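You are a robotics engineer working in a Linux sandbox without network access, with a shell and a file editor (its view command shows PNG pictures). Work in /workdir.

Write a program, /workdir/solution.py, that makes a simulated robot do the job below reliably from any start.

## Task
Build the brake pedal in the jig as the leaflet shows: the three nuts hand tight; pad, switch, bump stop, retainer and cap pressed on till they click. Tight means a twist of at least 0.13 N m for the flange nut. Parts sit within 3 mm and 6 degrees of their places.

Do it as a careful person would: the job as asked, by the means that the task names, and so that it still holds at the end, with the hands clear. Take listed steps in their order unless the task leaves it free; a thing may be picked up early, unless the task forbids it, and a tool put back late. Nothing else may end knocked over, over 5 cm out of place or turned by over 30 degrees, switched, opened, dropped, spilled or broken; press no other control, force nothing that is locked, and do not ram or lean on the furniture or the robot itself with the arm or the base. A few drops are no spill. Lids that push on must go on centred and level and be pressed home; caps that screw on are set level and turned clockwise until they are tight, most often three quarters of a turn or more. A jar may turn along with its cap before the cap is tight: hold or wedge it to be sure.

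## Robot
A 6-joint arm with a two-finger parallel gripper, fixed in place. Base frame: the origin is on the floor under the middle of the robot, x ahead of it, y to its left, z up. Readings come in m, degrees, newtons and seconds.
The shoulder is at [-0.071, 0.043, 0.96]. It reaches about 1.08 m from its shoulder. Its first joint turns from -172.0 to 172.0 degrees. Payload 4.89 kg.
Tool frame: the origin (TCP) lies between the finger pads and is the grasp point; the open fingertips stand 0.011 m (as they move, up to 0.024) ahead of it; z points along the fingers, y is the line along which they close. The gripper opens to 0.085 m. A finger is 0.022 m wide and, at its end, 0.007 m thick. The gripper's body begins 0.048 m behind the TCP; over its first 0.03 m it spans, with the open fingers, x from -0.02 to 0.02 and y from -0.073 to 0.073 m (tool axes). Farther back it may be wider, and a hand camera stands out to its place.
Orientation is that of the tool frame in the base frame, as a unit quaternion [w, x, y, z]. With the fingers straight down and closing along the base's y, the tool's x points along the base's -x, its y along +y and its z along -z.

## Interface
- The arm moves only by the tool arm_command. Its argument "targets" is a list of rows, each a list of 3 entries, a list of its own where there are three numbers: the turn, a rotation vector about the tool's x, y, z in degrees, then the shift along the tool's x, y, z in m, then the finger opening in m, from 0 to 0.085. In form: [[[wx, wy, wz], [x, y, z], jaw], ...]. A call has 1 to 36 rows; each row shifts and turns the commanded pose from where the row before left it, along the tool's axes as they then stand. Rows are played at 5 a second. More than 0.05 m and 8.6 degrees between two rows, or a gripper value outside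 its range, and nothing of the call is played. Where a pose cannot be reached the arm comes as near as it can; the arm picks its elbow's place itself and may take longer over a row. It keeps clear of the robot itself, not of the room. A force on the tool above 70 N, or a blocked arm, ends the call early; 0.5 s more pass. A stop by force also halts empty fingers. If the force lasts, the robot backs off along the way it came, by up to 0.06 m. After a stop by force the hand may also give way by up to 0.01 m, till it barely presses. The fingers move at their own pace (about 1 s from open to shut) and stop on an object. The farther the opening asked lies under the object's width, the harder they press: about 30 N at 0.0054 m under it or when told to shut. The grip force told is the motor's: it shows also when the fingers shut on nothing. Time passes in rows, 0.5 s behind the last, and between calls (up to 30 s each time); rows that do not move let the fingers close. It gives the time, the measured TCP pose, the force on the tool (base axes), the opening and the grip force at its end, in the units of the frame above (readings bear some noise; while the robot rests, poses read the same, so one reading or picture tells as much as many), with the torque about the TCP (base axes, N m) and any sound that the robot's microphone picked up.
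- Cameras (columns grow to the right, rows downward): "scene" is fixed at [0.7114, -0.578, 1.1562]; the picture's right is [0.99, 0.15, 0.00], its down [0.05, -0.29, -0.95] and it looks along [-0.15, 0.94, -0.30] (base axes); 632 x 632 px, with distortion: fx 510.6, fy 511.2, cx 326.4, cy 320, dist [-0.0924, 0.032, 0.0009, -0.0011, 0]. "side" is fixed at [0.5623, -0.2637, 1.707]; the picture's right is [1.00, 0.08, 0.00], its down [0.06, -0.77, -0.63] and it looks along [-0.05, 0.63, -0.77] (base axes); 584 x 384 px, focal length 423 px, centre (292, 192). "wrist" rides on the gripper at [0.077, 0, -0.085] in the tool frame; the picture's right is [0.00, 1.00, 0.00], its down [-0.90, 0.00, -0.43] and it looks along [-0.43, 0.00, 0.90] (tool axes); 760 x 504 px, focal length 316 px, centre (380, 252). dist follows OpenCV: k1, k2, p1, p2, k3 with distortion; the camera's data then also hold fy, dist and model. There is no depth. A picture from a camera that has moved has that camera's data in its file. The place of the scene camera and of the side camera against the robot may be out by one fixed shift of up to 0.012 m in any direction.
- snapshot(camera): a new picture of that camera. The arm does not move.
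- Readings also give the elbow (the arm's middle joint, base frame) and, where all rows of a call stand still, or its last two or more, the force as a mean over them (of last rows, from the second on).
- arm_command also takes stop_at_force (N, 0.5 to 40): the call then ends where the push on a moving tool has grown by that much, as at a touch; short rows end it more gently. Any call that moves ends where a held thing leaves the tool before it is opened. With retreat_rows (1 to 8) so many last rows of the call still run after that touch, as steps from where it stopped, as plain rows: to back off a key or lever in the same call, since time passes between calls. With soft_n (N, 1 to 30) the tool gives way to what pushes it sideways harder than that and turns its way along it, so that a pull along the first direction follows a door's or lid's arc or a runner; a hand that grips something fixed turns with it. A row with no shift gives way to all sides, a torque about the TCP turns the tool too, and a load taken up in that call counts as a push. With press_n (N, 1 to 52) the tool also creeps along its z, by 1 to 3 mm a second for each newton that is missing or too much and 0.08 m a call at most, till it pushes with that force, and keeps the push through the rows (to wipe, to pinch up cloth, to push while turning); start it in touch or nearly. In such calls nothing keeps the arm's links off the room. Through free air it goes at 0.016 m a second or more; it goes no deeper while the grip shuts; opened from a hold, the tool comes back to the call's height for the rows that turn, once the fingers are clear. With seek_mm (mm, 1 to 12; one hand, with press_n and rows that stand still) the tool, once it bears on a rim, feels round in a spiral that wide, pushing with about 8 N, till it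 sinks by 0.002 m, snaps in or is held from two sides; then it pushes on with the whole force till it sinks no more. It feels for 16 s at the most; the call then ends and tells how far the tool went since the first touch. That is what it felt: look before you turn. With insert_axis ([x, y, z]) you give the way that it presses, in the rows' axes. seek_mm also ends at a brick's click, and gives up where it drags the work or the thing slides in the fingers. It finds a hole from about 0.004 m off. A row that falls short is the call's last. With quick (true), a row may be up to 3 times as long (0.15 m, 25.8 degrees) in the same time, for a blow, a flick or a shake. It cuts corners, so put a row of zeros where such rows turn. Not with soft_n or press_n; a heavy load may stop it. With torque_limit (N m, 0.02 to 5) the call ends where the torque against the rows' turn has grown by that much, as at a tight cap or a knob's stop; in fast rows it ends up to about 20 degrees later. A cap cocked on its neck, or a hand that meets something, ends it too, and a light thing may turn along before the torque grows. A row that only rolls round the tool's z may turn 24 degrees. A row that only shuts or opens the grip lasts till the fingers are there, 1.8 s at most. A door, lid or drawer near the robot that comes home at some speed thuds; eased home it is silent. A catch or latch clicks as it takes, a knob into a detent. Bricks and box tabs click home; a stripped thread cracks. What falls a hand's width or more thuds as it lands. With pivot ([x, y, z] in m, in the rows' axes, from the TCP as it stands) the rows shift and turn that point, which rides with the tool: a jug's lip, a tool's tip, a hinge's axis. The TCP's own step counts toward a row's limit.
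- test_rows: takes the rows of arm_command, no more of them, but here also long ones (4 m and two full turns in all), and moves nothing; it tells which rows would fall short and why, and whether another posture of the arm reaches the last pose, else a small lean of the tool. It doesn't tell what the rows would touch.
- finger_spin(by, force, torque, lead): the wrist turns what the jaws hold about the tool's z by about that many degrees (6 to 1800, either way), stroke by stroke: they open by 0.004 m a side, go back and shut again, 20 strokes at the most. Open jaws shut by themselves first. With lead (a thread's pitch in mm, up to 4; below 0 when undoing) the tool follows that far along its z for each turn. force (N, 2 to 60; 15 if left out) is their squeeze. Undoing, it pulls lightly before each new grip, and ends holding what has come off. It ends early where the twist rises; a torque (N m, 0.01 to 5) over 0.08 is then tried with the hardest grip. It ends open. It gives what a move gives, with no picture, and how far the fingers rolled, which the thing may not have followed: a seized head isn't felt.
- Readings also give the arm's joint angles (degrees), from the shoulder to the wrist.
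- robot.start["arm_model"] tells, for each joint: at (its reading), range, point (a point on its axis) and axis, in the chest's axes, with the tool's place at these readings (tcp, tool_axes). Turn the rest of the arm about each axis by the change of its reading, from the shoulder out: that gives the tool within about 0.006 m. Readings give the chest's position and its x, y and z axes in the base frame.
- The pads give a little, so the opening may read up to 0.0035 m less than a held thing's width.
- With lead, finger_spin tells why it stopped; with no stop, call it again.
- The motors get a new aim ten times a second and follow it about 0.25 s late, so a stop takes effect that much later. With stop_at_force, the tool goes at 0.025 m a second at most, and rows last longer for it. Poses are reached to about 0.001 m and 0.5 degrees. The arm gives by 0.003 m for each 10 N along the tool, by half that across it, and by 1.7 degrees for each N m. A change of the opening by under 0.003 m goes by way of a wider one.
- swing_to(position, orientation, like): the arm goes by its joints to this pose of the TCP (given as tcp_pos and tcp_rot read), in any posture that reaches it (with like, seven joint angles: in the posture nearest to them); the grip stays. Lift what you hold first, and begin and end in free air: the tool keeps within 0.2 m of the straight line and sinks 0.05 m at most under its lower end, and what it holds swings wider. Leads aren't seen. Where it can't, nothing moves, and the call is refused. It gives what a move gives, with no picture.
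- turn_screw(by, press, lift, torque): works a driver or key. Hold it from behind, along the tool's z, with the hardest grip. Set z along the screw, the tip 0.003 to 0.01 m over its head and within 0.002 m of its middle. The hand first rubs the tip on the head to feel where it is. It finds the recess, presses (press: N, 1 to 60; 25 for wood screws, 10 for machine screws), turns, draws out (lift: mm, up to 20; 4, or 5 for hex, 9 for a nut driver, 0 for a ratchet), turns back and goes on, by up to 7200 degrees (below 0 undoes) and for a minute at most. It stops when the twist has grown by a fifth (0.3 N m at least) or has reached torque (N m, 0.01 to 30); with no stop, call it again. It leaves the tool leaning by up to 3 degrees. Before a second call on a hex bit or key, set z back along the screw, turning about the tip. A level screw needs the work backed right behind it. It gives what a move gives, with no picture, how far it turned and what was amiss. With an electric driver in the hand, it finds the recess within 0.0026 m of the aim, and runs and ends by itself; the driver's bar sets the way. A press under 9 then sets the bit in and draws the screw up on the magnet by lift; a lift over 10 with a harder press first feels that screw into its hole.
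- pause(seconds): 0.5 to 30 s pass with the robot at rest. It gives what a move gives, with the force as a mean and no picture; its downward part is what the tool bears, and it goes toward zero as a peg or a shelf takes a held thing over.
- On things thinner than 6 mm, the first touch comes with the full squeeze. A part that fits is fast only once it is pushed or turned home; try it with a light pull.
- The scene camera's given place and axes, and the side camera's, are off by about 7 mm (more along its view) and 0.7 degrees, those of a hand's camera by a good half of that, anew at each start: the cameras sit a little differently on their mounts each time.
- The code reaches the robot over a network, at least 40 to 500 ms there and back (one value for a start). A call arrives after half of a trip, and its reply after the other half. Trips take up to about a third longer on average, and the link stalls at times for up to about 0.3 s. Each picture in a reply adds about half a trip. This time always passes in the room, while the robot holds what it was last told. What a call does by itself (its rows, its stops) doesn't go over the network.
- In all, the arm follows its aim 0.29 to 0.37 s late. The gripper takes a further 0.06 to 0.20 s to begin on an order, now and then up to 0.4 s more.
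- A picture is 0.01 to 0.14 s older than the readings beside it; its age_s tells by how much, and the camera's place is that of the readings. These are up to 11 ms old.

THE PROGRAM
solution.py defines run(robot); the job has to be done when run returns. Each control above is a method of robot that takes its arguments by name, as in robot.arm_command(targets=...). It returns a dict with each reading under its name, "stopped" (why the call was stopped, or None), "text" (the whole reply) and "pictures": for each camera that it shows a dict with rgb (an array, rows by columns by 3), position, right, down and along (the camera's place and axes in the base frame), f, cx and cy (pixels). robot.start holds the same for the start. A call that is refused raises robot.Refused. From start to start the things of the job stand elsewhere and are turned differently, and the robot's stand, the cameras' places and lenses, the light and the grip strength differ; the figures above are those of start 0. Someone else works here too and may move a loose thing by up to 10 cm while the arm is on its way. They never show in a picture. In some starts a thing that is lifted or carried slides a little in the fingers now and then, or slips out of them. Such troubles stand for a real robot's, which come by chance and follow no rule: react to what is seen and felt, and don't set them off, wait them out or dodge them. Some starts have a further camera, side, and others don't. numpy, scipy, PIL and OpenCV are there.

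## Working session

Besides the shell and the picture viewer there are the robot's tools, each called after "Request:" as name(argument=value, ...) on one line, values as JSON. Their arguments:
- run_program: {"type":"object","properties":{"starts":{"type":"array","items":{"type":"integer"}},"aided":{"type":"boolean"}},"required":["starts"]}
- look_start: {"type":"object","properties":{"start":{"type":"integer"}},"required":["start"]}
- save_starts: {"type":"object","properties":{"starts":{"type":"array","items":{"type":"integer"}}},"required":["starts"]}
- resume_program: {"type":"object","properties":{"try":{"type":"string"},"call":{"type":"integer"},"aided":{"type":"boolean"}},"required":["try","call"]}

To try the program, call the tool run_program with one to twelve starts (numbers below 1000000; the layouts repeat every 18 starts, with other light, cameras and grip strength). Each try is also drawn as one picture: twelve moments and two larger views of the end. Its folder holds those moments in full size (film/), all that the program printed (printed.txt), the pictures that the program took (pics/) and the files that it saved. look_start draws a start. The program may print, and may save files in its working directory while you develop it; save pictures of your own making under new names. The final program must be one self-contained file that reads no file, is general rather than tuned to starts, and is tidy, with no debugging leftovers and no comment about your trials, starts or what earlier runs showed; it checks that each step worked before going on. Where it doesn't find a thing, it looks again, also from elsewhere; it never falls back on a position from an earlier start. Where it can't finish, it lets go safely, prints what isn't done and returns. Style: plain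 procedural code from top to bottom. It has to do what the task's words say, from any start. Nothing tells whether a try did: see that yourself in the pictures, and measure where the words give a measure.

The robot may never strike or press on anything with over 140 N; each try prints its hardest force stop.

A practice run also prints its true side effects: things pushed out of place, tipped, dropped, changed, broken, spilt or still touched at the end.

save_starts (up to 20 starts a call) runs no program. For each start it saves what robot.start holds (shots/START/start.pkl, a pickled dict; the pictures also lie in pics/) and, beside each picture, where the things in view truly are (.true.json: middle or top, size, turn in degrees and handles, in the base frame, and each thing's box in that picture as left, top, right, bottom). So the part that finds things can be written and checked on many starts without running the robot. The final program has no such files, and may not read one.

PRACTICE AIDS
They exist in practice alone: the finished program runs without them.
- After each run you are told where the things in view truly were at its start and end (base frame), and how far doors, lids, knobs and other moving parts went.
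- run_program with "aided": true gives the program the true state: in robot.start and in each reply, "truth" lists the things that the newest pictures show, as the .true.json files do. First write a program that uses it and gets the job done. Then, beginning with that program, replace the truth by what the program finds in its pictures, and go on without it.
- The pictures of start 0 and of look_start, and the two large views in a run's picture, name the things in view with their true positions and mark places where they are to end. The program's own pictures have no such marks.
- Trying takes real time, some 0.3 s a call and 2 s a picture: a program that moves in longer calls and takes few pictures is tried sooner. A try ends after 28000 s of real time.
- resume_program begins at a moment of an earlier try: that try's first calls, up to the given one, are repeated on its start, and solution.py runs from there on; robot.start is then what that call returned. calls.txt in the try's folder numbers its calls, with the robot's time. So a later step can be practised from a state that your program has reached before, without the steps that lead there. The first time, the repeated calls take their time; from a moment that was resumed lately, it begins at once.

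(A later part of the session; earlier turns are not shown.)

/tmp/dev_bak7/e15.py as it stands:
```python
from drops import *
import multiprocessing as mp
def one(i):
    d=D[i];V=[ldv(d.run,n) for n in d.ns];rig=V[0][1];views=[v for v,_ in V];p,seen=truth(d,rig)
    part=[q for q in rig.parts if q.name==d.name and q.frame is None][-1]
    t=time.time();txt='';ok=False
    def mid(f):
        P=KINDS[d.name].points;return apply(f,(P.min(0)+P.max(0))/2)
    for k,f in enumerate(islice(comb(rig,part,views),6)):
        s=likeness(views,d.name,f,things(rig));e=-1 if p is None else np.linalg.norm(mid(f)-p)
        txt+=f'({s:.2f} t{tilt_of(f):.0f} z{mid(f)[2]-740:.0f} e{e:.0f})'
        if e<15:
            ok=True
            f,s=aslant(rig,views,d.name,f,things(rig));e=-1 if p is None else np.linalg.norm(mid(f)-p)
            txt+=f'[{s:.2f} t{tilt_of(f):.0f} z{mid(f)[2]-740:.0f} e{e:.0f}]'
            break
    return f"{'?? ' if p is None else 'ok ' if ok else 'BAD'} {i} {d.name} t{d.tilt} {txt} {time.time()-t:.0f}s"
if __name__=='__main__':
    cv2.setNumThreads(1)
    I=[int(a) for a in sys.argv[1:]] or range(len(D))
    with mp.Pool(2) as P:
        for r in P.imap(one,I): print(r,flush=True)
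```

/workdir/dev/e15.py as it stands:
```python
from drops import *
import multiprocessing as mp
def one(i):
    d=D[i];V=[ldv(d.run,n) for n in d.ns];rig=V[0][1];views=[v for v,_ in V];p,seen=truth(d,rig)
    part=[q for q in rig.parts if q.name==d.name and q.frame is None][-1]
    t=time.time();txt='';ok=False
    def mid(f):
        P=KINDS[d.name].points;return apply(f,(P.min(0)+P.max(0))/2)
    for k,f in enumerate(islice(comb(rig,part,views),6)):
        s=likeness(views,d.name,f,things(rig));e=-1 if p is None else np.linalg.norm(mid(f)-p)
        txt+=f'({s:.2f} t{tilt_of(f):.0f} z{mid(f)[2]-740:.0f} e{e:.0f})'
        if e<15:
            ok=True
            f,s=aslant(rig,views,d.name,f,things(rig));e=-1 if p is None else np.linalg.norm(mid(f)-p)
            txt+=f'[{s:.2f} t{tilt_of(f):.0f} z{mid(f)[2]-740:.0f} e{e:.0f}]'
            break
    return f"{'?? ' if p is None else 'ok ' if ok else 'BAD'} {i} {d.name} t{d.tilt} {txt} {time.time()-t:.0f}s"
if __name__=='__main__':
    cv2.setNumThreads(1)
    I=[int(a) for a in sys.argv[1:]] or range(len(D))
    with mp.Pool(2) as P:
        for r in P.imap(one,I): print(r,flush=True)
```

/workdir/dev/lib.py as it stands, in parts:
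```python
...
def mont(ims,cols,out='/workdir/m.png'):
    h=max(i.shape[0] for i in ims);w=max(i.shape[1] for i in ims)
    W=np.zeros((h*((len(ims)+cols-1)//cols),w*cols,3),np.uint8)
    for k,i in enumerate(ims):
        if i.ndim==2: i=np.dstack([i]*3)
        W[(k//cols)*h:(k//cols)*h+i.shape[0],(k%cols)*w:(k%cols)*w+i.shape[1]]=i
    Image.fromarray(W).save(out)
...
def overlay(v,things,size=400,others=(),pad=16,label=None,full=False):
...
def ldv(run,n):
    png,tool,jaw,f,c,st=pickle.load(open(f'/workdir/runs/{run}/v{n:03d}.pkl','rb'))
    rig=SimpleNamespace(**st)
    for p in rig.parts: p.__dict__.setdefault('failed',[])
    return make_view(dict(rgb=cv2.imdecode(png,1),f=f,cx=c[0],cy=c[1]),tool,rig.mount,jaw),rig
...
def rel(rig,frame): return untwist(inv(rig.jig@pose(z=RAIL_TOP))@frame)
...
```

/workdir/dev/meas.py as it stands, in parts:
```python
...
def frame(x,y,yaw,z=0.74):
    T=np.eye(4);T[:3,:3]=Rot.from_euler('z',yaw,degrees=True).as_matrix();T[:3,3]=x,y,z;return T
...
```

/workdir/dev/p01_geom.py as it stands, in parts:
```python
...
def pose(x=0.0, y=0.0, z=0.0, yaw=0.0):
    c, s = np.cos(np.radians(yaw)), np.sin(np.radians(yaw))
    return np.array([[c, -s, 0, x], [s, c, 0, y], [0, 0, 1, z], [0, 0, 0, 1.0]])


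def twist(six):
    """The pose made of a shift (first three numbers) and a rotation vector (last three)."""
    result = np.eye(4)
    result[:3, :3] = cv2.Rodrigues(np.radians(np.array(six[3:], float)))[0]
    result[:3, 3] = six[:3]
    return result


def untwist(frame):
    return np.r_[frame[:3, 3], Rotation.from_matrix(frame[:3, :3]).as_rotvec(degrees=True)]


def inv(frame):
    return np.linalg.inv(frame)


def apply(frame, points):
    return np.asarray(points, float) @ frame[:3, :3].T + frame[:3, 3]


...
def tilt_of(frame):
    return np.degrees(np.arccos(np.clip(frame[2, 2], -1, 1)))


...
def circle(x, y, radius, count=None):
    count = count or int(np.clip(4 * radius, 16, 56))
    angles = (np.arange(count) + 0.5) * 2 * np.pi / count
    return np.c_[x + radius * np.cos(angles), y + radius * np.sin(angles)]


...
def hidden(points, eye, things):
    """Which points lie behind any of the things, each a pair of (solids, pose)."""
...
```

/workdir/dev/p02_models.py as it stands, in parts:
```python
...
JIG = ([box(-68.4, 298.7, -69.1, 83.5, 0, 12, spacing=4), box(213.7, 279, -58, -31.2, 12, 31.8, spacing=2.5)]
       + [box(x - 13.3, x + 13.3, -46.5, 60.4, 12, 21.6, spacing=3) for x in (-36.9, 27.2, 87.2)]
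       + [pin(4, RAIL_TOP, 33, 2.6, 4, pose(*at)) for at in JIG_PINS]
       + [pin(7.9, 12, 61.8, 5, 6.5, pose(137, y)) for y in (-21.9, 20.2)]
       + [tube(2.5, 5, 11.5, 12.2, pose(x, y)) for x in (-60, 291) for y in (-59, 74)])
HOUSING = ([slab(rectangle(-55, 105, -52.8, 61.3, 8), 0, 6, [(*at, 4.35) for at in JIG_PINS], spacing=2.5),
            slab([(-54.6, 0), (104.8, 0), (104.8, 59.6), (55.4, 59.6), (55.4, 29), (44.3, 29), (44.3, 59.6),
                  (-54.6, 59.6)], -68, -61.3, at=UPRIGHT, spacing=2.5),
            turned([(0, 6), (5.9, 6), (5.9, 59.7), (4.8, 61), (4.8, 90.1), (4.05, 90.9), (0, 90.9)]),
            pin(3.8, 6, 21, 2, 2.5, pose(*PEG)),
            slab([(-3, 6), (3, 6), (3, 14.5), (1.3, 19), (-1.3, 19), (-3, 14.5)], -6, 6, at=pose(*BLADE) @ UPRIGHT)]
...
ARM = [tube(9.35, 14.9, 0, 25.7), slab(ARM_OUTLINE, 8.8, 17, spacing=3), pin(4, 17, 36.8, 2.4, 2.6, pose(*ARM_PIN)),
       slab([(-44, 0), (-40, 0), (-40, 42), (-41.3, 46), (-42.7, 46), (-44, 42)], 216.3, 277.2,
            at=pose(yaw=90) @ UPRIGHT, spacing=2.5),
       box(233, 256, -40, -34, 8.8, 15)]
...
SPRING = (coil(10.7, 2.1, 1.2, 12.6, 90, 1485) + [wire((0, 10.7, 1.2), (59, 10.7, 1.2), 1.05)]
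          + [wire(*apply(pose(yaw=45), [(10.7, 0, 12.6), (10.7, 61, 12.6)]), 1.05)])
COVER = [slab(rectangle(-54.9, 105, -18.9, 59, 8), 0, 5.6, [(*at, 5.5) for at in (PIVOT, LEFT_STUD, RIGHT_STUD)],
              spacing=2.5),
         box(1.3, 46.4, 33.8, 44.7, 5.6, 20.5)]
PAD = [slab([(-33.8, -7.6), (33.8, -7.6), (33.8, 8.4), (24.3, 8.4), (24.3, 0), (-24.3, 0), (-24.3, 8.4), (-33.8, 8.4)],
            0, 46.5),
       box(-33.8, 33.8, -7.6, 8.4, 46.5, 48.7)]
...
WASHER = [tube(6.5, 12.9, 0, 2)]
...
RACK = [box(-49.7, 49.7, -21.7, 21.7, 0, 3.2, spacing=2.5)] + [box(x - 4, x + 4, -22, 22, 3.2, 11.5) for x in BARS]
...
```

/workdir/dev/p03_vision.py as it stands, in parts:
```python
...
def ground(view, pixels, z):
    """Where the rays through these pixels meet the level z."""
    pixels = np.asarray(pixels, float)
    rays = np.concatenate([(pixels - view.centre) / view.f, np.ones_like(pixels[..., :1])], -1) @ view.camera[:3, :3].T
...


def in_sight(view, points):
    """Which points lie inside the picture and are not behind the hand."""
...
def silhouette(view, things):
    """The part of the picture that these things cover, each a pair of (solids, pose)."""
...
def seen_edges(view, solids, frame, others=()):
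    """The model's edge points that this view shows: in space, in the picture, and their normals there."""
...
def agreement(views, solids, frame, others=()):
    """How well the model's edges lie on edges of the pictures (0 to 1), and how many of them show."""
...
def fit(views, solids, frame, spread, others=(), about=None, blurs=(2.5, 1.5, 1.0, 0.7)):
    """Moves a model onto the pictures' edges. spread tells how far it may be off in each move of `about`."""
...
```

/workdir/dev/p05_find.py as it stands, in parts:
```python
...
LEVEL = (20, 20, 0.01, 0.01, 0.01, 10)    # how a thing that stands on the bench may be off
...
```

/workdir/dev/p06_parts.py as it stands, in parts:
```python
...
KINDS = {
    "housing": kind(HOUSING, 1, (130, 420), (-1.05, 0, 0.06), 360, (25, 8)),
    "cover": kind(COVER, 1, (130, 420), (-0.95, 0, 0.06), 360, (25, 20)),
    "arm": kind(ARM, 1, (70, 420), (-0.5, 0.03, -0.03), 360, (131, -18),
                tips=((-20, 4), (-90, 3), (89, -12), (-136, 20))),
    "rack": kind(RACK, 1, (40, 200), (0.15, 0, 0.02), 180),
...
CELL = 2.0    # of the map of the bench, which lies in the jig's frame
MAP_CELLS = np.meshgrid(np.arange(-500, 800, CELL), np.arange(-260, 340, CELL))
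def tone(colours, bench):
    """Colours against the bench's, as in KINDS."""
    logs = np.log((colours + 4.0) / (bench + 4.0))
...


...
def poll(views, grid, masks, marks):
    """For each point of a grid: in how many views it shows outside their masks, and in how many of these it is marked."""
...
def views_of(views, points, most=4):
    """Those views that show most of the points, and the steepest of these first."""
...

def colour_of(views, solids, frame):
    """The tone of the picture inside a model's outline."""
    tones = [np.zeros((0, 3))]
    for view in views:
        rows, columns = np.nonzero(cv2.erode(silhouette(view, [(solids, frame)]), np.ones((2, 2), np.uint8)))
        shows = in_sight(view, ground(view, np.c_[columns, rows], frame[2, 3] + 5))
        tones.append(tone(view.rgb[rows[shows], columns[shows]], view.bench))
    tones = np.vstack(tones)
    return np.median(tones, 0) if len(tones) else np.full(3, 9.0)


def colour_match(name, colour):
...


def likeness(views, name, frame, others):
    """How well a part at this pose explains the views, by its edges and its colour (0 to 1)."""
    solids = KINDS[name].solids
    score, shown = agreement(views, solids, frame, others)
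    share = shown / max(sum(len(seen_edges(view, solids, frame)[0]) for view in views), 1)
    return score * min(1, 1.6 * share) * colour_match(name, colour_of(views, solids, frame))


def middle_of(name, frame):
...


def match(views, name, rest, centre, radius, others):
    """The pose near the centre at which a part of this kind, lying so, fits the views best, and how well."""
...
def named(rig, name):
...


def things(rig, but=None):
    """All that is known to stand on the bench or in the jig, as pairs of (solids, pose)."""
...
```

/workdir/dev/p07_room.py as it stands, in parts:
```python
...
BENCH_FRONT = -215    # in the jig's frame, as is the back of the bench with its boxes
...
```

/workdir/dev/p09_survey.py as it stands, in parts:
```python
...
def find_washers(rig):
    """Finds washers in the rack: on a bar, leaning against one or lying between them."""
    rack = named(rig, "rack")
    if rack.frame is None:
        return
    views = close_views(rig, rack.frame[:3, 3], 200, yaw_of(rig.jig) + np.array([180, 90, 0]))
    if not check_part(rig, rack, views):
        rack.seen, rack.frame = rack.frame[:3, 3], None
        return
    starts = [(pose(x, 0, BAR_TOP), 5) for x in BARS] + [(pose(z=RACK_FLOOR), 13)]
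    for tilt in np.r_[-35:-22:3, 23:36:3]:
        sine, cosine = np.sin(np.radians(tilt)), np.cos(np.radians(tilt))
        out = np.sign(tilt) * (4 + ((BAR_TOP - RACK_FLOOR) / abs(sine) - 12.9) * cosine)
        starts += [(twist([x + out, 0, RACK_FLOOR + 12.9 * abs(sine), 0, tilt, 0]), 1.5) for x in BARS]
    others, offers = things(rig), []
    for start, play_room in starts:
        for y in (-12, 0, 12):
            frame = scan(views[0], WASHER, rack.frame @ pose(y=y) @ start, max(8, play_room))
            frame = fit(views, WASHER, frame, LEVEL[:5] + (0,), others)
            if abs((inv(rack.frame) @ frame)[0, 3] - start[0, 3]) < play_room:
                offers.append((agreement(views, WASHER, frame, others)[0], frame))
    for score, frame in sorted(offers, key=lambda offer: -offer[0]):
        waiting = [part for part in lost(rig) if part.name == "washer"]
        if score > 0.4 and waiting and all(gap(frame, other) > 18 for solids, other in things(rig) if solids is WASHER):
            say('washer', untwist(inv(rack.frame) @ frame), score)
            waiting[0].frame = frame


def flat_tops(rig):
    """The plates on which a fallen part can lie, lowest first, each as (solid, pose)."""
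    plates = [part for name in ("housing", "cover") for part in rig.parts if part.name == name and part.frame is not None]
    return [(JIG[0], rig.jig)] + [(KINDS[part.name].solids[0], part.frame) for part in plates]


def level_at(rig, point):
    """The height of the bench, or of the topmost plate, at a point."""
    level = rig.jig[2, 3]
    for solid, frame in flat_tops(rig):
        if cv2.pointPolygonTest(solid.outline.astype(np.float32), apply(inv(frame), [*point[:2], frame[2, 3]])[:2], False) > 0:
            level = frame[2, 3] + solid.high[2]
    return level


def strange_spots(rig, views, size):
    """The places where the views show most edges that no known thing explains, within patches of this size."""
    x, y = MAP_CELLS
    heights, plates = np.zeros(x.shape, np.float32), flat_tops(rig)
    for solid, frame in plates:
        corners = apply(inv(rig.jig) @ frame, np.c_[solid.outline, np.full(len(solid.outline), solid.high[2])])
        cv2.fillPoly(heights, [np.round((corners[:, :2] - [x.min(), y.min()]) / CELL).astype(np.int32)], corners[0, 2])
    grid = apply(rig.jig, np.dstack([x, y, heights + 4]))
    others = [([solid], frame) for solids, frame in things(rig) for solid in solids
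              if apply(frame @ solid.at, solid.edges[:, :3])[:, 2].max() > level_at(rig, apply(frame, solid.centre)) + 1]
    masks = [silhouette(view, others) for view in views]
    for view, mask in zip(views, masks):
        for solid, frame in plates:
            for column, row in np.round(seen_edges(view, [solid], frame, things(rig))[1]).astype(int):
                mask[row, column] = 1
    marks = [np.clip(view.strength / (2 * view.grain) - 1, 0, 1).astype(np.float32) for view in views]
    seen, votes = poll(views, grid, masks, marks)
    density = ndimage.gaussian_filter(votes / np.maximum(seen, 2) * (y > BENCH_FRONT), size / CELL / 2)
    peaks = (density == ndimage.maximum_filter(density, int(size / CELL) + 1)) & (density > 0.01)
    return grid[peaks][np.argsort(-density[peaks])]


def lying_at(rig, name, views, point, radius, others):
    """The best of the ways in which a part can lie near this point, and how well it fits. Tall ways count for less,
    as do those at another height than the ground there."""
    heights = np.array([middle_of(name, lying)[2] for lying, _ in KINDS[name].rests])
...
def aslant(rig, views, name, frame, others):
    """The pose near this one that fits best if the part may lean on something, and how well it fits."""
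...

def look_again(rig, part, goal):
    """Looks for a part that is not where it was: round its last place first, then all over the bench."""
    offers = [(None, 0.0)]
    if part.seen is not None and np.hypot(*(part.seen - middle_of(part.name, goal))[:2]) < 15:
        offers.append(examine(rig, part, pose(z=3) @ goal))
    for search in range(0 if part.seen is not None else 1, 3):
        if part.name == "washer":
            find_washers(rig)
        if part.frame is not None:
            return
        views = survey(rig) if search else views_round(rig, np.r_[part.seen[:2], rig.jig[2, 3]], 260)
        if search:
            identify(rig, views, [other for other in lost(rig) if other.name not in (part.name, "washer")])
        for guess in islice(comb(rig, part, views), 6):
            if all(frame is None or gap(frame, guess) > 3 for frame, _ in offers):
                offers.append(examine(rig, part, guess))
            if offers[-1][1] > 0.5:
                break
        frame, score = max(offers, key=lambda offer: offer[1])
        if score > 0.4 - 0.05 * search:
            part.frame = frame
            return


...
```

```bash
cd /workdir/dev; f(){ grep -v '  >\|  view\|Traceback\|File \|\^\^\|raise \|^ *[a-z_]* *[=(]\|^$' ../runs/034_start$1/log.txt | sed -n "/=== STEP $2 /,\$p" | cut -c1-190 | head -${3:-60}; }; f 24 12 45; echo; f 26 13 40
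```

```text
[493 885s] === STEP 12 spring
[493 885s] part at [592.64  47.64 -23.2    0.    -0.    84.15] 0.0
[493 885s] grip True {'width': 23, 'cost': 0.0, 'under': 4.5, 'shut': 0.0, 'opening': 35, 'margin': np.float64(4.790393492221938)} -112.0 0.0
[502 892s] held 23.0 41.9
[504 894s] placing 2.4 [ 0.07 -0.63 42.   -0.    0.    0.99]
[505 896s] DROPPED spring [407.97  83.95 107.4    0.01   0.24  59.99]
[505 896s] MISHAP l
<run_path>.Slipped: dropped
[506 896s] SLIPPED spring [407.75  84.41 134.21 161.49 -78.78   0.21]
[509 897s] CHECKPOINT slip509 call 509 clock 1027.2
[521 1098s] examined spring [ 388.72   35.06  -23.2    -0.      0.   -141.86] 0.0 0.29
[521 1106s]   aslant [ 388.1    34.73  -21.33   -2.33    2.35 -140.97] 2.54 0.33
[527 1124s] examined spring [275.68  82.87 -11.27 -22.54 116.02 116.67] 89.89 0.19
[527 1135s]   aslant [285.38  81.62 -11.38  -0.55 123.29 124.55] 89.32 0.19
[533 1155s] examined spring [270.57  82.84 -11.27 -22.48 116.01 116.64] 89.89 0.2
[533 1162s]   aslant [285.77  81.79 -11.4    0.62 123.35 125.35] 89.01 0.19
[567 1378s] examined spring [-62.31  78.2  -11.2   -0.    -0.   134.98] 0.0 0.16
[567 1386s]   aslant [-50.92  84.94  -2.31  94.78  23.48 -23.82] 96.66 0.38
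[573 1403s] examined spring [ 41.84 -69.11 -11.27 -22.78 116.07 116.8 ] 89.89 0.22
[573 1411s]   aslant [ 65.84 -70.46   0.18 -28.86 117.22 102.64] 96.91 0.38
[601 1593s] examined spring [ -22.19   73.87  -11.2     0.      0.   -131.79] 0.0 0.06
[601 1602s]   aslant [-40.8   85.36  -5.51  94.53  18.01 -18.72] 95.63 0.4
[607 1624s] examined spring [272.88  83.3  -11.27 -23.06 116.12 116.95] 89.89 0.19
[607 1631s]   aslant [287.58  81.77 -11.46 -15.76 117.03 120.02] 88.49 0.24
[607 1631s] part at [-40.8   85.36  -5.51  94.53  18.01 -18.72] 95.63
[607 1631s] NO GRIP
[619 1813s] examined spring [-15.67  70.12   0.73  89.62  12.62 -20.15] 89.89 0.09
[619 1820s]   aslant [-27.27  85.1   -8.99  89.18  18.14 -18.96] 90.45 0.41
[625 1835s] examined spring [ -0.68  84.82 -11.27  88.86  16.11 -16.62] 89.89 0.26
[625 1842s]   aslant [ 8.55 84.86 -8.1  87.81  8.63 -9.37] 88.11 0.45
[631 1859s] examined spring [228.95  82.12 -11.27 -21.73 115.87 116.24] 89.89 0.24
[631 1867s]   aslant [216.14  95.95 -11.44  88.75   9.66 -16.7 ] 88.85 0.21
[665 2061s] examined spring [ 388.8    34.98  -23.2    -0.      0.   -141.75] 0.0 0.29
[665 2067s]   aslant [ 388.17   34.85  -21.53   -2.3     2.93 -140.96] 2.85 0.32
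[671 2085s] examined spring [-24.8   70.03   0.73  89.62  12.65 -20.12] 89.89 0.1
[671 2095s]   aslant [-22.33  84.89  -3.11  89.13  22.42 -23.14] 91.07 0.39
[677 2114s] examined spring [ 40.77 -66.66   0.73  89.06  15.26 -17.48] 89.89 0.21
[677 2127s]   aslant [  52.53  -66.55   -3.78  -28.87 -100.79 -129.22] 77.46 0.39
[677 2127s] part at [ 8.55 84.86 -8.1  87.81  8.63 -9.37] 88.11
[677 2128s] NO GRIP
[689 2354s] examined spring [ 74.5   85.8    0.73  88.92  15.86 -16.87] 89.89 0.4
[689 2359s]   aslant [ 60.52  85.7   -6.57  90.56   9.62 -10.93] 90.89 0.45
[695 2372s] examined spring [ -70.31   94.52  -23.2     0.      0.   -134.83] 0.0 0.13
[695 2380s]   aslant [-93.92 116.2  -18.88  31.76  -9.35 113.24] 27.83 0.18
[701 2394s] examined spring [-95.14 102.36 -23.2   -0.    -0.   118.1 ] 0.0 0.23

[909 1445s] === STEP 13 washer
[909 1445s] part at [ 419.87 -152.86  -10.      0.     -0.   -179.93] 0.0
[909 1445s] grip True {'width': 25.8, 'cost': 0.0, 'under': 4.5, 'shut': 0.0, 'opening': 37.8, 'margin': 8} 90.0 0.0
[915 1450s] held 26.0 41.5
[917 1452s] placing 6.0 [  -0.22   -0.34   57.01   -0.      0.   -172.5 ]
[918 1454s] DROPPED washer [ 154.67   -8.48  110.7     0.15    0.19 -174.61]
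[918 1454s] MISHAP l
<run_path>.Slipped: dropped
[919 1455s] SLIPPED washer [ 154.82   -8.94  132.51 -133.09  121.13   -0.17]
[922 1456s] CHECKPOINT slip922 call 922 clock 2045.9
[940 1497s] examined washer [-121.28  -28.63   -9.13  -72.51   67.14   72.51] 90.0 0.06
[940 1499s]   aslant [-120.65  -27.57   -9.     66.81   91.65  -72.66] 101.99 0.31
[946 1509s] examined washer [-127.13  -28.65   -9.13  -71.53   67.8    71.53] 90.0 0.06
[946 1513s]   aslant [-132.83  -29.91   -9.45  -65.87   49.23   63.86] 77.05 0.26
[952 1522s] examined washer [ 37.17 -12.57  18.89 -67.91  70.15  67.91] 90.0 0.11
[952 1526s]   aslant [ 22.24  -8.69  16.08 -64.26  54.21  62.56] 78.93 0.15
[992 1598s] examined washer [293.52  72.13 -10.    -0.    -0.    44.97] 0.0 0.11
[992 1601s]   aslant [297.86  64.43  -9.16   9.94  85.27  11.69] 85.66 0.31
[1000 1615s] examined washer [ -92.84  360.34   -9.13 -120.28   13.92  120.28] 90.0 0.11
[1000 1617s]   aslant [ -91.7   366.69   -9.06 -132.96   -7.23   99.07] 105.56 0.27
[1007 1630s] examined washer [174.29  51.91 -10.    -0.    -0.    44.97] 0.0 0.19
[1007 1632s]   aslant [183.13  50.75  -9.   -72.92  72.89  67.8 ] 94.73 0.29
[1041 1700s] examined washer [267.03  82.5   -9.12 -69.92  68.87  69.92] 90.0 0.2
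[1041 1703s]   aslant [271.84  83.13  -9.02 -80.7   59.63  54.08] 95.16 0.45
[1047 1712s] examined washer [-40.02  84.62  -9.12 -70.78  68.31  70.78] 90.0 0.11
[1047 1713s]   aslant [-51.42  82.61   0.02 -72.44  58.17  61.13] 87.15 0.33
[1054 1723s] examined washer [187.57  83.15  -9.12 -69.38  69.22  69.38] 90.0 0.32
[1054 1725s]   aslant [188.6   83.19  -9.05 -60.87  85.59  81.75] 92.76 0.56
[1054 1725s] part at [188.6   83.19  -9.05 -60.87  85.59  81.75] 92.76
[1054 1725s] NO GRIP
[1072 1758s] examined washer [259.12  85.18  -9.12  68.86  69.55 -68.86] 90.0 0.3
[1072 1760s]   aslant [257.56  85.43  -9.18  64.83  67.22 -73.73] 85.1 0.48
[1078 1770s] examined washer [235.1   83.33  -9.12 -69.14  69.38  69.14] 90.0 0.27
[1078 1771s]   aslant [219.77  85.4   -9.15  59.28  76.38 -81.71] 86.05 0.49
[1084 1780s] examined washer [ 98.7  -38.41   6.01  -0.    -0.    44.97] 0.0 0.09
[1084 1782s]   aslant [100.82 -33.86  -6.18   4.62 109.01   1.02] 109.11 0.19
[1084 1782s] part at [219.77  85.4   -9.15  59.28  76.38 -81.71] 86.05
[1084 1782s] NO GRIP
[1102 1808s] examined washer [211.54  83.31  -9.12 -69.23  69.32  69.23] 90.0 0.34
[1102 1809s]   aslant [212.3   83.29  -9.06 -76.1   63.34  60.31] 92.77 0.52
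```

```bash
cd /workdir/dev; cat vw.py; grep -n 'view\|examined' ../runs/034_start24/log.txt | awk -F'[][]' '{split($2,a," "); if (a[1]>=509 && a[1]<=521) print}' | cut -c1-60; grep -n 'view\|examined\|aside' ../runs/034_start31/log.txt | awk -F'[][]' '{split($2,a," "); if (a[1]>=78 && a[1]<=130) print}' | cut -c1-60 | tr '\n' ' '
```

```text
# vw.py run:n[o][z] ...   full or centre-zoomed views
from lib import *
ims=[]
for a in sys.argv[2:]:
    run,n=a.split(':');v,rig=ldv(run,int(n.rstrip('oz')))
    s,x0,y0=(2.0,250,190) if 'z' in n else (500/760,0,0)
    im=cv2.warpAffine(np.clip(v.image*0.5+v.rgb*0.5,0,255).astype(np.uint8),np.array([[s,0,-x0*s],[0,s,-y0*s]]),(500,380 if 'z' in n else 332),flags=cv2.INTER_CUBIC if s>1 else cv2.INTER_AREA)
    if 'o' in n:
        th=things(rig)+([(KINDS[rig.carried.name].solids,v.tool@rig.held)] if rig.carried else [])
        for so,T in th:
            for q in (seen_edges(v,so,T,th)[1]-[x0,y0])*s: cv2.circle(im,tuple(np.round(q*8).astype(int)),4,(0,255,0) if rig.carried and so is th[-1][0] else (255,0,255),-1,cv2.LINE_AA,3)
    cv2.putText(im,a,(3,14),0,0.45,(255,0,0),1,cv2.LINE_AA);ims.append(im)
mont(ims,int(sys.argv[1]))
718:[511 900s]   view 97
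720:[513 903s]   view 98
722:[515 905s]   view 99
724:[517 1085s]   view 100
726:[519 1088s]   view 101
728:[521 1091s]   view 102
729:[521 1098s] examined spring [ 388.72   35.06  -23.2    -
90:[80 320s]   view 26 92:[82 323s]   view 27 94:[84 325s]   view 28 96:[86 330s]   view 29 98:[88 333s]   view 30 100:[90 335s]   view 31 102:[92 346s]   view 32 104:[94 349s]   view 33 106:[96 351s]   view 34 107:[96 351s] examined washer [405.69  30.12 -22.     0.     113:[99 361s]   view 35 121:[105 365s] aside [380.74 -49.33  -9.16  32.22 -83.75  33 130:[114 375s]   view 36 132:[116 377s]   view 37 134:[118 379s]   view 38 136:[120 385s]   view 39 138:[122 387s]   view 40 140:[124 389s]   view 41 142:[126 402s]   view 42 144:[128 405s]   view 43 146:[130 407s]   view 44 147:[130 407s] examined washer [247.34 -68.61   2.87 -69.39  
```

```bash
cd /workdir/dev; python vw.py 3 034_start24:100 034_start24:101 034_start24:102 034_start31:32 034_start31:33 034_start31:35 034_start31:36 034_start31:39 034_start31:41
```

```text
(no output)
```

View /workdir/m.png

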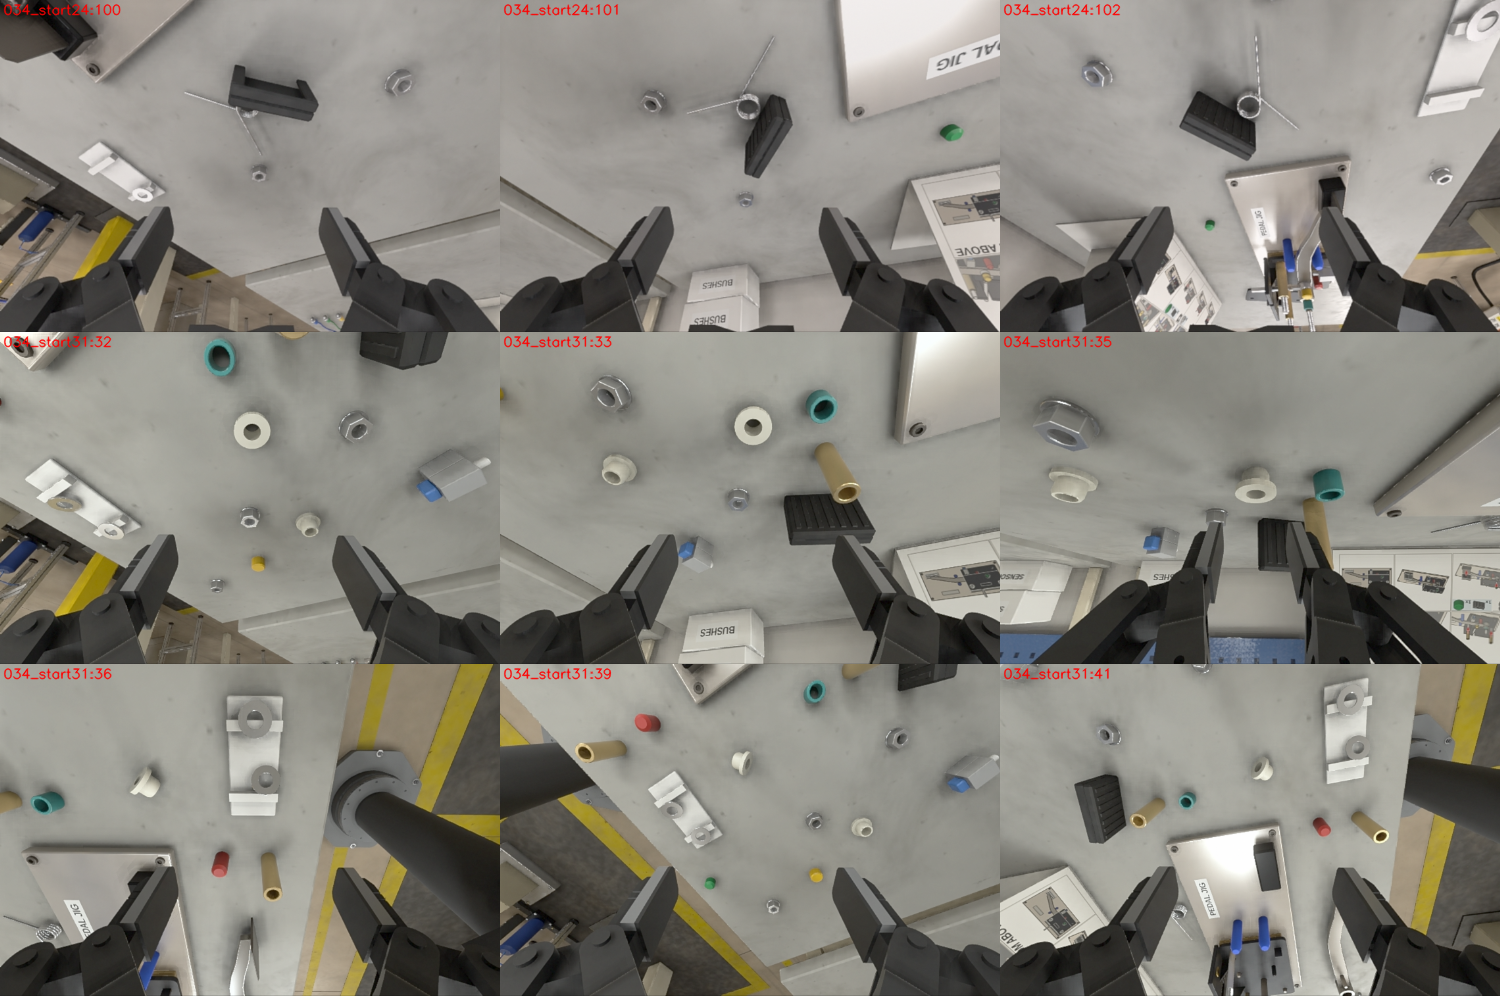

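```bash
cd /workdir/dev; grep -h 'missing\|washer \[' ../runs/034_start*/log.txt | grep -v 'examined\|SLIP\|DROP' | cut -c1-100 | head -40; cat > e18.py <<'E'
from lib import *
V=[ldv('034_start31',n) for n in (26,27,28)];rig=V[0][1];views=[v for v,_ in V]
close_views=lambda *a,**k:views
print([(p.name,p.frame is None) for p in rig.parts if p.frame is None])
rack=named(rig,'rack');others=things(rig)
p=np.array([537,169,749.]);print(apply(inv(rack.frame),p))
for tilt in (-35,-25,-15,0,15,25,35):
    f=rack.frame@twist([*apply(inv(rack.frame),p)-[0,0,1],0,tilt,0]);f=fit(views,WASHER,f,(3,3,1,5,5,0),others);print(tilt,untwist(inv(rack.frame)@f),agreement(views,WASHER,f,others))
f,s=aslant(rig,views,'washer',pose(*p),others);print(untwist(inv(rack.frame)@f),s)
ims=[overlay(v,[(WASHER,f),(RACK,rack.frame)],400,others) for v in views]
V=[ldv('034_start24',n) for n in (100,101,102)];rig=V[0][1];views=[v for v,_ in V];others=things(rig)
c=apply(rig.jig,[388.7,35,0]);f,s=lying_at(rig,'spring',views,c,14,others);print(rel(rig,f),s,agreement(views,SPRING,f,others),colour_of(views,SPRING,f),[agreement([v],SPRING,f,others) for v in views])
ims+=[overlay(v,[(SPRING,f),(PAD,named(rig,'pad').frame)],400,others) for v in views]
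mont(ims,3)
E
python e18.py
```

```text
[46 282s] washer [26.42  5.15 12.    0.    0.    0.  ] 0.72
[46 282s] washer [-29.1   -0.03  12.     0.    -0.     0.  ] 0.7
[46 282s] missing []
[115 350s] IN PLACE washer [ 0.1  -0.01  0.15 -0.06  0.    0.  ] (0.8745915929402124, 91)
[898 1600s] washer [-32.76  -1.09  12.    -0.    -0.    -0.  ] 0.71
[931 1633s] IN PLACE washer [ 0.7  -0.09  0.1  -0.   -0.03 -0.  ] (0.7672766466324523, 94)
[46 297s] washer [-29.11  -0.16  12.     0.    -0.     0.  ] 0.69
[46 297s] washer [27.01 -1.97 12.    0.    0.   -0.  ] 0.65
[46 297s] missing []
[117 410s] IN PLACE washer [ 0.07 -0.    0.21 -0.1   0.04 -0.  ] (0.883158103401112, 90)
[724 1224s] IN PLACE washer [-0.07  0.22  0.13 -0.09  0.05 -0.  ] (0.7726777611814966, 94)
[46 303s] washer [29.05 -0.14 12.   -0.   -0.   -0.  ] 0.75
[46 303s] washer [-31.3    9.85  12.     0.    -0.    -0.  ] 0.66
[46 303s] missing []
[107 360s] IN PLACE washer [-0.1   0.18  0.13 -0.07  0.02 -0.  ] (0.8727419927205823, 91)
[708 1771s] IN PLACE washer [ 0.44  0.2   0.15 -0.05 -0.02 -0.  ] (0.7078869619756795, 94)
[46 302s] washer [-25.8    1.28  12.     0.    -0.     0.  ] 0.71
[46 302s] washer [27.71  5.35 12.    0.    0.   -0.  ] 0.69
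[46 302s] missing []
[95 348s] IN PLACE washer [ 0.1  -0.04  0.22 -0.1   0.01  0.  ] (0.8672975051423444, 91)
[537 885s] washer [ 1.68  9.04  4.    0.    0.   -0.  ] 0.88
[591 936s] IN PLACE washer [ 0.24  0.05  0.23  0.02  0.09 -0.  ] (0.6535220817150921, 95)
[46 323s] washer [32.2  -8.49 12.    0.    0.    0.  ] 0.66
[46 323s] washer [-30.86  -3.19  12.     0.    -0.     0.  ] 0.64
[46 323s] missing []
[137 435s] washer [28.35  0.4  12.    0.    0.    0.  ] 0.67
[167 462s] IN PLACE washer [-0.48 -0.42  0.42 -0.09  0.04  0.  ] (0.8347459775515843, 91)
[46 293s] washer [-30.85  -2.43  12.     0.    -0.     0.  ] 0.69
[46 293s] washer [ 22.98   4.42  10.84   0.   -32.    -0.  ] 0.67
[46 293s] missing []
[88 347s] washer [-5.3   8.68  4.    0.    0.   -0.  ] 0.82
[372 692s] IN PLACE washer [ 0.06  0.18  0.36 -0.09  0.12 -0.  ] (0.7653620371148253, 91)
[46 286s] washer [29.   -0.13 12.    0.   -0.    0.  ] 0.74
[46 286s] washer [-26.48   6.6   12.    -0.    -0.    -0.  ] 0.72
[46 286s] missing []
[145 404s] IN PLACE washer [ 0.25  0.44 -0.03 -0.02  0.06 -0.  ] (0.9147859213412167, 63)
[643 1034s] IN PLACE washer [ 0.04 -0.11  0.09  0.07 -0.02 -0.  ] (0.7575644432069701, 96)
[46 281s] washer [-32.86   0.16  12.    -0.    -0.    -0.  ] 0.68
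[46 281s] washer [25.66 10.21 12.   -0.    0.    0.  ] 0.66
[46 281s] missing []
[('washer', True)]
[13.6  10.49  9.01]
-35 [ 14.35  10.41   8.45   1.12 -23.18  -0.36] (0.577916783013583, 357)
-25 [ 14.33  10.42   8.33   1.23 -21.48  -0.28] (0.5865559812974104, 360)
-15 [ 14.29  10.43   8.16   1.22 -19.37  -0.16] (0.5899237783383037, 359)
0 [14.29 10.39  7.41  0.7  -3.88  0.01] (0.5497102690554465, 330)
15 [14.19 10.39  7.02  0.69  5.99  0.06] (0.5705427713639176, 330)
25 [13.9  10.39  6.94  0.   13.01 -0.08] (0.5337769810998639, 329)
35 [13.48 10.45  7.03  0.79 21.94  0.34] (0.47184436609822666, 337)
[  14.31   10.42    8.44   25.12   -8.55 -132.03] 0.5146701369203531
[ 388.74   35.06  -23.2    -0.      0.   -141.87] 0.29295830746585877 (0.564195921810646, 787) [-1.09 -0.    0.03] [(0.5762988129978573, 204), (0.6158189568705434, 294), (0.5031365373476673, 289)]
```

View /workdir/m.png

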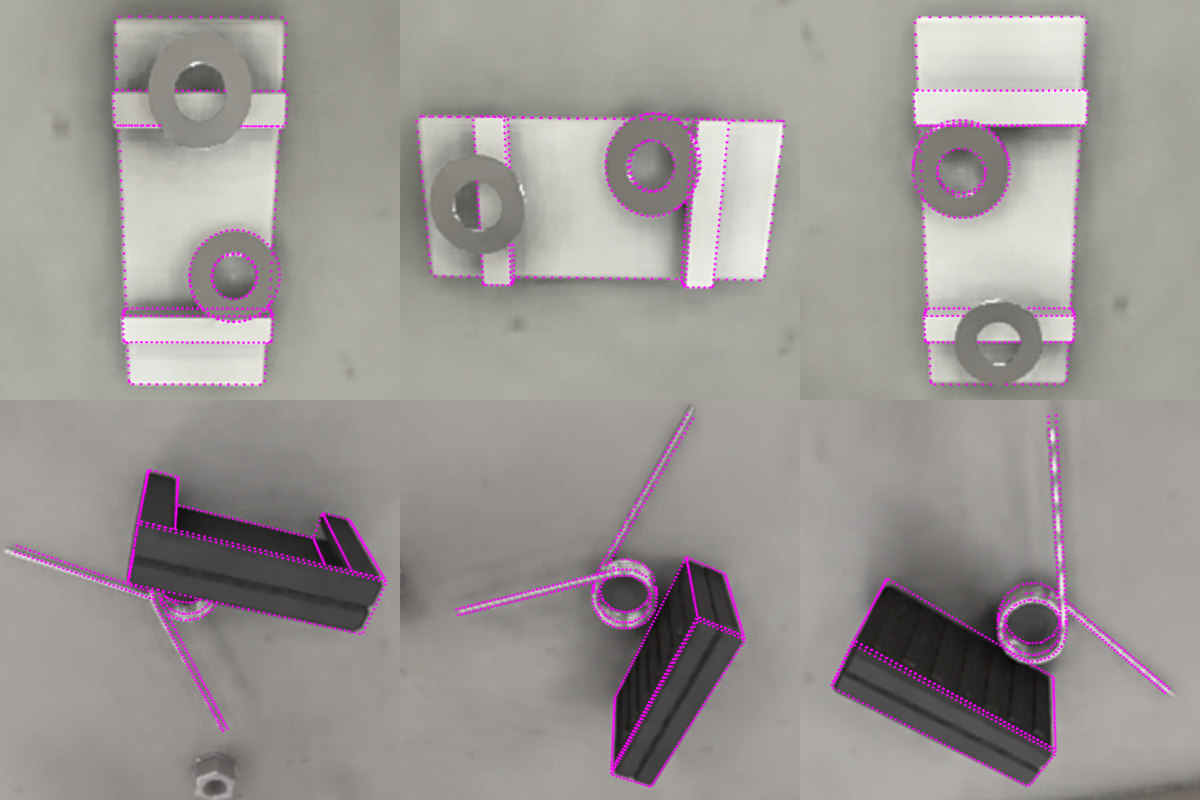

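```bash
cd /workdir/dev; python - <<'E'
s=open('p06_parts.py').read()
s=s.replace('''def colour_of(views, solids, frame):
    """The tone of the picture inside a model's outline."""
    tones = [np.zeros((0, 3))]
    for view in views:
        rows, columns = np.nonzero(cv2.erode(silhouette(view, [(solids, frame)]), np.ones((2, 2), np.uint8)))
        shows = in_sight(view, ground(view, np.c_[columns, rows], frame[2, 3] + 5))
        tones.append(tone(view.rgb[rows[shows], columns[shows]], view.bench))
''','''def colour_of(views, name, frame, others):
    """The tone of the picture inside a part's outline, where nothing stands before it."""
    tones = [np.zeros((0, 3))]
    for view in views:
        pixels = np.argwhere(cv2.erode(silhouette(view, [(KINDS[name].solids, frame)]), np.ones((2, 2), np.uint8)))
        rows, columns = pixels[::len(pixels) // 150 + 1].T
        points = ground(view, np.c_[columns, rows], middle_of(name, frame)[2])
        shows = in_sight(view, points) & ~hidden(points, view.camera[:3, 3], others)
        tones.append(tone(view.rgb[rows[shows], columns[shows]], view.bench))
''').replace("colour_match(name, colour_of(views, solids, frame))","colour_match(name, colour_of(views, name, frame, others))")
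open('p06_parts.py','w').write(s)

s=open('p09_survey.py').read()
s=s.replace("for tilt in np.r_[-35:-22:3, 23:36:3]:","for tilt in np.outer((-1, 1), (18.5, 20, 22, 24, 26, 29, 32, 35)).ravel():")
a=s.index('def flat_tops(');b=s.index('def look_again(')
s=s[:a]+'''def flat_tops(rig):
    """The level plates on which a fallen part can lie, lowest first, each as (solid, pose)."""
    plates = [(JIG[0], rig.jig), (JIG[1], rig.jig)]
    for name, solid in (("housing", HOUSING[0]), ("cover", COVER[0]), ("arm", ARM[1]), ("rack", RACK[0])):
        frame = named(rig, name).frame
        if frame is not None and tilt_of(frame) < 3:
            plates.append((solid, frame))
    return sorted(plates, key=lambda plate: plate[1][2, 3] + plate[0].high[2])


def level_at(rig, point):
    """The height of the bench, or of the topmost plate, at a point."""
    level = rig.jig[2, 3]
    for solid, frame in flat_tops(rig):
        if cv2.pointPolygonTest(solid.outline.astype(np.float32), apply(inv(frame), [*point[:2], frame[2, 3]])[:2], False) > 0:
            level = frame[2, 3] + solid.high[2]
    return level


def unexplained(rig, view):
    """The view with only those edges that belong to no known thing."""
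    known, expected = things(rig), np.zeros_like(view.field)
    for solids, frame in known:
        for point, pixel, (x, y) in zip(*seen_edges(view, solids, frame, known)):
            half = np.array([-y, x]) * 2.2 * view.f / np.linalg.norm(point - view.camera[:3, 3])
            cv2.line(expected, *np.round([pixel - half, pixel + half]).astype(int).tolist(), (x * x - y * y, 2 * x * y), 4)
    new = (view.field * expected).sum(2) <= 0.5 * np.linalg.norm(view.field, axis=2)
    return SimpleNamespace(**{**vars(view), "field": view.field * new[..., None], "strength": view.strength * new})


def strange_spots(rig, views, size):
    """The places on the bench and the plates where the views show most edges, within patches of this size."""
    x, y = MAP_CELLS
    heights = np.zeros(x.shape, np.float32)
    for solid, frame in flat_tops(rig):
        corners = apply(inv(rig.jig) @ frame, np.c_[solid.outline, np.full(len(solid.outline), solid.high[2])])
        cv2.fillPoly(heights, [np.round((corners[:, :2] - [x.min(), y.min()]) / CELL).astype(np.int32)], corners[0, 2])
    grid = apply(rig.jig, np.dstack([x, y, heights + 4]))
    standing = [([solid], frame) for solids, frame in things(rig) for solid in solids
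                if apply(frame @ solid.at, solid.edges[:, :3])[:, 2].max() > level_at(rig, apply(frame, solid.centre)) + 1]
    marks = [np.clip(view.strength / (2 * view.grain) - 1, 0, 1).astype(np.float32) for view in views]
    seen, votes = poll(views, grid, [silhouette(view, standing) for view in views], marks)
    density = ndimage.gaussian_filter(votes / np.maximum(seen, 2) * (y > BENCH_FRONT), size / CELL / 2)
    peaks = (density == ndimage.maximum_filter(density, int(size / CELL) + 1)) & (density > 0.01)
    return grid[peaks][np.argsort(-density[peaks])]


def odds_of(name, frame):
    """A weight for a way of lying: a fallen part seldom comes to rest with its middle high up."""
    sort = KINDS[name]
    height = middle_of(name, frame)[2] - apply(frame, sort.points)[:, 2].min()
    return min(1.0, min(middle_of(name, lying)[2] for lying, _ in sort.rests) / height) ** 0.1


def lying_at(rig, name, views, point, radius):
    """The best of the ways in which a part can lie on the ground near this point, and how well it fits."""
    others, offers = things(rig), []
    for level in {level_at(rig, near) for near in [point, *circle(*point[:2], 0.6 * radius, 8)]}:
        for rest in KINDS[name].rests:
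            frame, score = match(views, name, rest, (*point[:2], level), radius, others)
            borne = level == level_at(rig, middle_of(name, frame))
            offers.append((frame, score * odds_of(name, frame) * (1 if borne else 0.75)))
    return max(offers, key=lambda offer: offer[1])


def aslant(rig, name, views, first):
    """The pose near the first that fits best if the part may lean on something, and how well it fits."""
    sort, others, best = KINDS[name], things(rig), (first, 0.0)
    for turn in (20, 15, 8):
        about = pose(*middle_of(name, best[0]))
        moves = [np.zeros(6), np.eye(6)[2] * 5] + [np.r_[0, 0, 3, *tip, 0] for tip in circle(0, 0, turn, 6)]
        for start in [about @ twist(each) @ inv(about) @ best[0] for each in moves]:
            frame = fit(views, sort.solids, start, (10, 10, 10, 15, 15, 15), others, about, (3.5, 2.5, 1.5, 1.0, 0.7))
            sunk = rig.jig[2, 3] - apply(frame, sort.points)[:, 2].min()
            if sunk > 1:
                frame = fit(views, sort.solids, pose(z=sunk) @ frame, LEVEL, others, about, (1.5, 1.0, 0.7))
            score = likeness(views, name, frame, others) * odds_of(name, frame)
            if score > best[1] and frame[2, :3] @ first[2, :3] > 0.6:
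                best = frame, score
    return best


def comb(rig, part, views):
    """Poses at which the views may show the part, lying anyhow: clear ones at once, then the likeliest of the rest."""
    views, bulk, offers = [unexplained(rig, view) for view in views], KINDS[part.name].bulk, []
    spots = strange_spots(rig, views, max(bulk, 14))[:40]
    if part.seen is not None:
        spots = spots[np.argsort(np.arange(len(spots)) + np.hypot(*(spots - part.seen)[:, :2].T) / 12)]
    for spot in spots[:8 * len(views)]:
        best = views_of(views, spot + np.c_[circle(0, 0, bulk, 8), np.zeros(8)], 3)
        if len(best) > 1:
            frame, score = lying_at(rig, part.name, best, spot, 10 + 0.6 * bulk)
            if score > 0.35:
                yield frame
            elif score > 0.12:
                offers.append((frame, score))
    yield from [frame for frame, _ in sorted(offers, key=lambda offer: -offer[1])[:3]]


def examine(rig, part, guess):
    """Looks closely at what may be the part; gives the pose in which it lies there, and how well that fits."""
    centre, span = middle_of(part.name, guess), KINDS[part.name].span
    views = [unexplained(rig, view) for view in views_round(rig, centre, 150 + span, 15)]
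    if len(views) < 2:
        return guess, 0.0
    frame, score = lying_at(rig, part.name, views, centre, 8 + 0.1 * span)
    say('examined', part.name, rel(rig, frame), tilt_of(frame), score)
    if score < 0.7:
        leaning, leaning_score = aslant(rig, part.name, views, frame if score > 0.3 else guess)
        say('  aslant', rel(rig, leaning), tilt_of(leaning), leaning_score)
        differs = np.linalg.norm(leaning[2, :3] - frame[2, :3]) > 0.09 or abs(leaning[2, 3] - frame[2, 3]) > 3
        if differs and leaning_score > score + 0.07:
            return leaning, leaning_score - 0.05
    return frame, score


'''+s[b:]
open('p09_survey.py','w').write(s)
s=open('e15.py').read().replace("aslant(rig,views,d.name,f,things(rig))","aslant(rig,d.name,U,f)").replace("s=likeness(views,d.name,f,things(rig))","s=likeness(U,d.name,f,things(rig))*odds_of(d.name,f)").replace("t=time.time();","t=time.time();U=[unexplained(rig,v) for v in views];");open('e15.py','w').write(s)
E
cat > e19.py <<'E'
# replays all 'examined' of runs on their saved views
from lib import *
import re,multiprocessing as mp
C=[]
for d in sorted(glob.glob('/workdir/runs/'+sys.argv[1])):
    L=open(d+'/log.txt').read().split('\n');vs=[];n=0
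    for l in L:
        m=re.search(r'  view (\d+)',l)
        if m: vs.append(int(m.group(1)))
        m=re.search(r'examined ([a-z ]+) \[(.*)\] (\S+) (\S+)',l)
        if m and n<int(sys.argv[2]): n+=1;C.append((d.split('/')[-1],m.group(1),np.array(m.group(2).split(),float),m.group(3),m.group(4),vs[-3:]))
def one(c):
    global views_round,say
    run,name,six,tilt,score,ns=c;V=[ldv(run,n) for n in ns];rig=V[-1][1];out=[]
    views_round=lambda *a:[v for v,_ in V]
    say=lambda *a:out.append(f'{a[-2]:.0f}/{a[-1]:.2f}')
    g=rig.jig@pose(z=22)@twist(six);t=time.time()
    f,s=examine(rig,SimpleNamespace(name=name),g)
    return f'{run[-2:]} v{ns[-1]} {name} {six[:3].round()} was {tilt}/{score} now {out} -> {tilt_of(f):.0f}/{s:.2f} {time.time()-t:.0f}s'
if __name__=='__main__':
    cv2.setNumThreads(1)
    with mp.Pool(2) as P:
        for r in P.imap(one,C): print(r,flush=True)
E
OMP_NUM_THREADS=1 timeout 560 python e19.py '034_*' 16
```

```text
multiprocessing.pool.RemoteTraceback: 
"""
Traceback (most recent call last):
  File "/workdir/dev/e19.py", line 18, in one
    f,s=examine(rig,SimpleNamespace(name=name),g)
        ~~~~~~~^^^^^^^^^^^^^^^^^^^^^^^^^^^^^^^^^^
  File "/workdir/dev/p09_survey.py", line 199, in examine
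    views = [unexplained(rig, view) for view in views_round(rig, centre, 150 + span, 15)]
                                                ~~~~~~~~~~~^^^^^^^^^^^^^^^^^^^^^^^^^^^^^
  File "/workdir/dev/p09_survey.py", line 62, in views_round
    return close_views(rig, point, distance, np.degrees(to_polar(pose(*point) @ DOWN)[1]) + np.array([-100, 0, 100]), slant)
  File "/workdir/dev/p09_survey.py", line 56, in close_views
    travel(rig, tool)
    ~~~~~~^^^^^^^^^^^
  File "/workdir/dev/p07_room.py", line 93, in travel
    move(rig, *stops, goal, step=35.0 if rig.carried else 48.0)
    ~~~~^^^^^^^^^^^^^^^^^^^^^^^^^^^^^^^^^^^^^^^^^^^^^^^^^^^^^^^
  File "/workdir/dev/p04_motion.py", line 122, in move
    stopped = play(rig, frames)
  File "/workdir/dev/p04_motion.py", line 108, in play
    stopped = take_reading(rig, rig.robot.arm_command(targets=rows[first:first + 36], **options))["stopped"]
                                ^^^^^^^^^
AttributeError: 'types.SimpleNamespace' object has no attribute 'robot'
"""

The above exception was the direct cause of the following exception:

Traceback (most recent call last):
  File "/workdir/dev/e19.py", line 23, in <module>
    for r in P.imap(one,C): print(r,flush=True)
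             ~~~~~~^^^^^^^
AttributeError: 'types.SimpleNamespace' object has no attribute 'robot'
```

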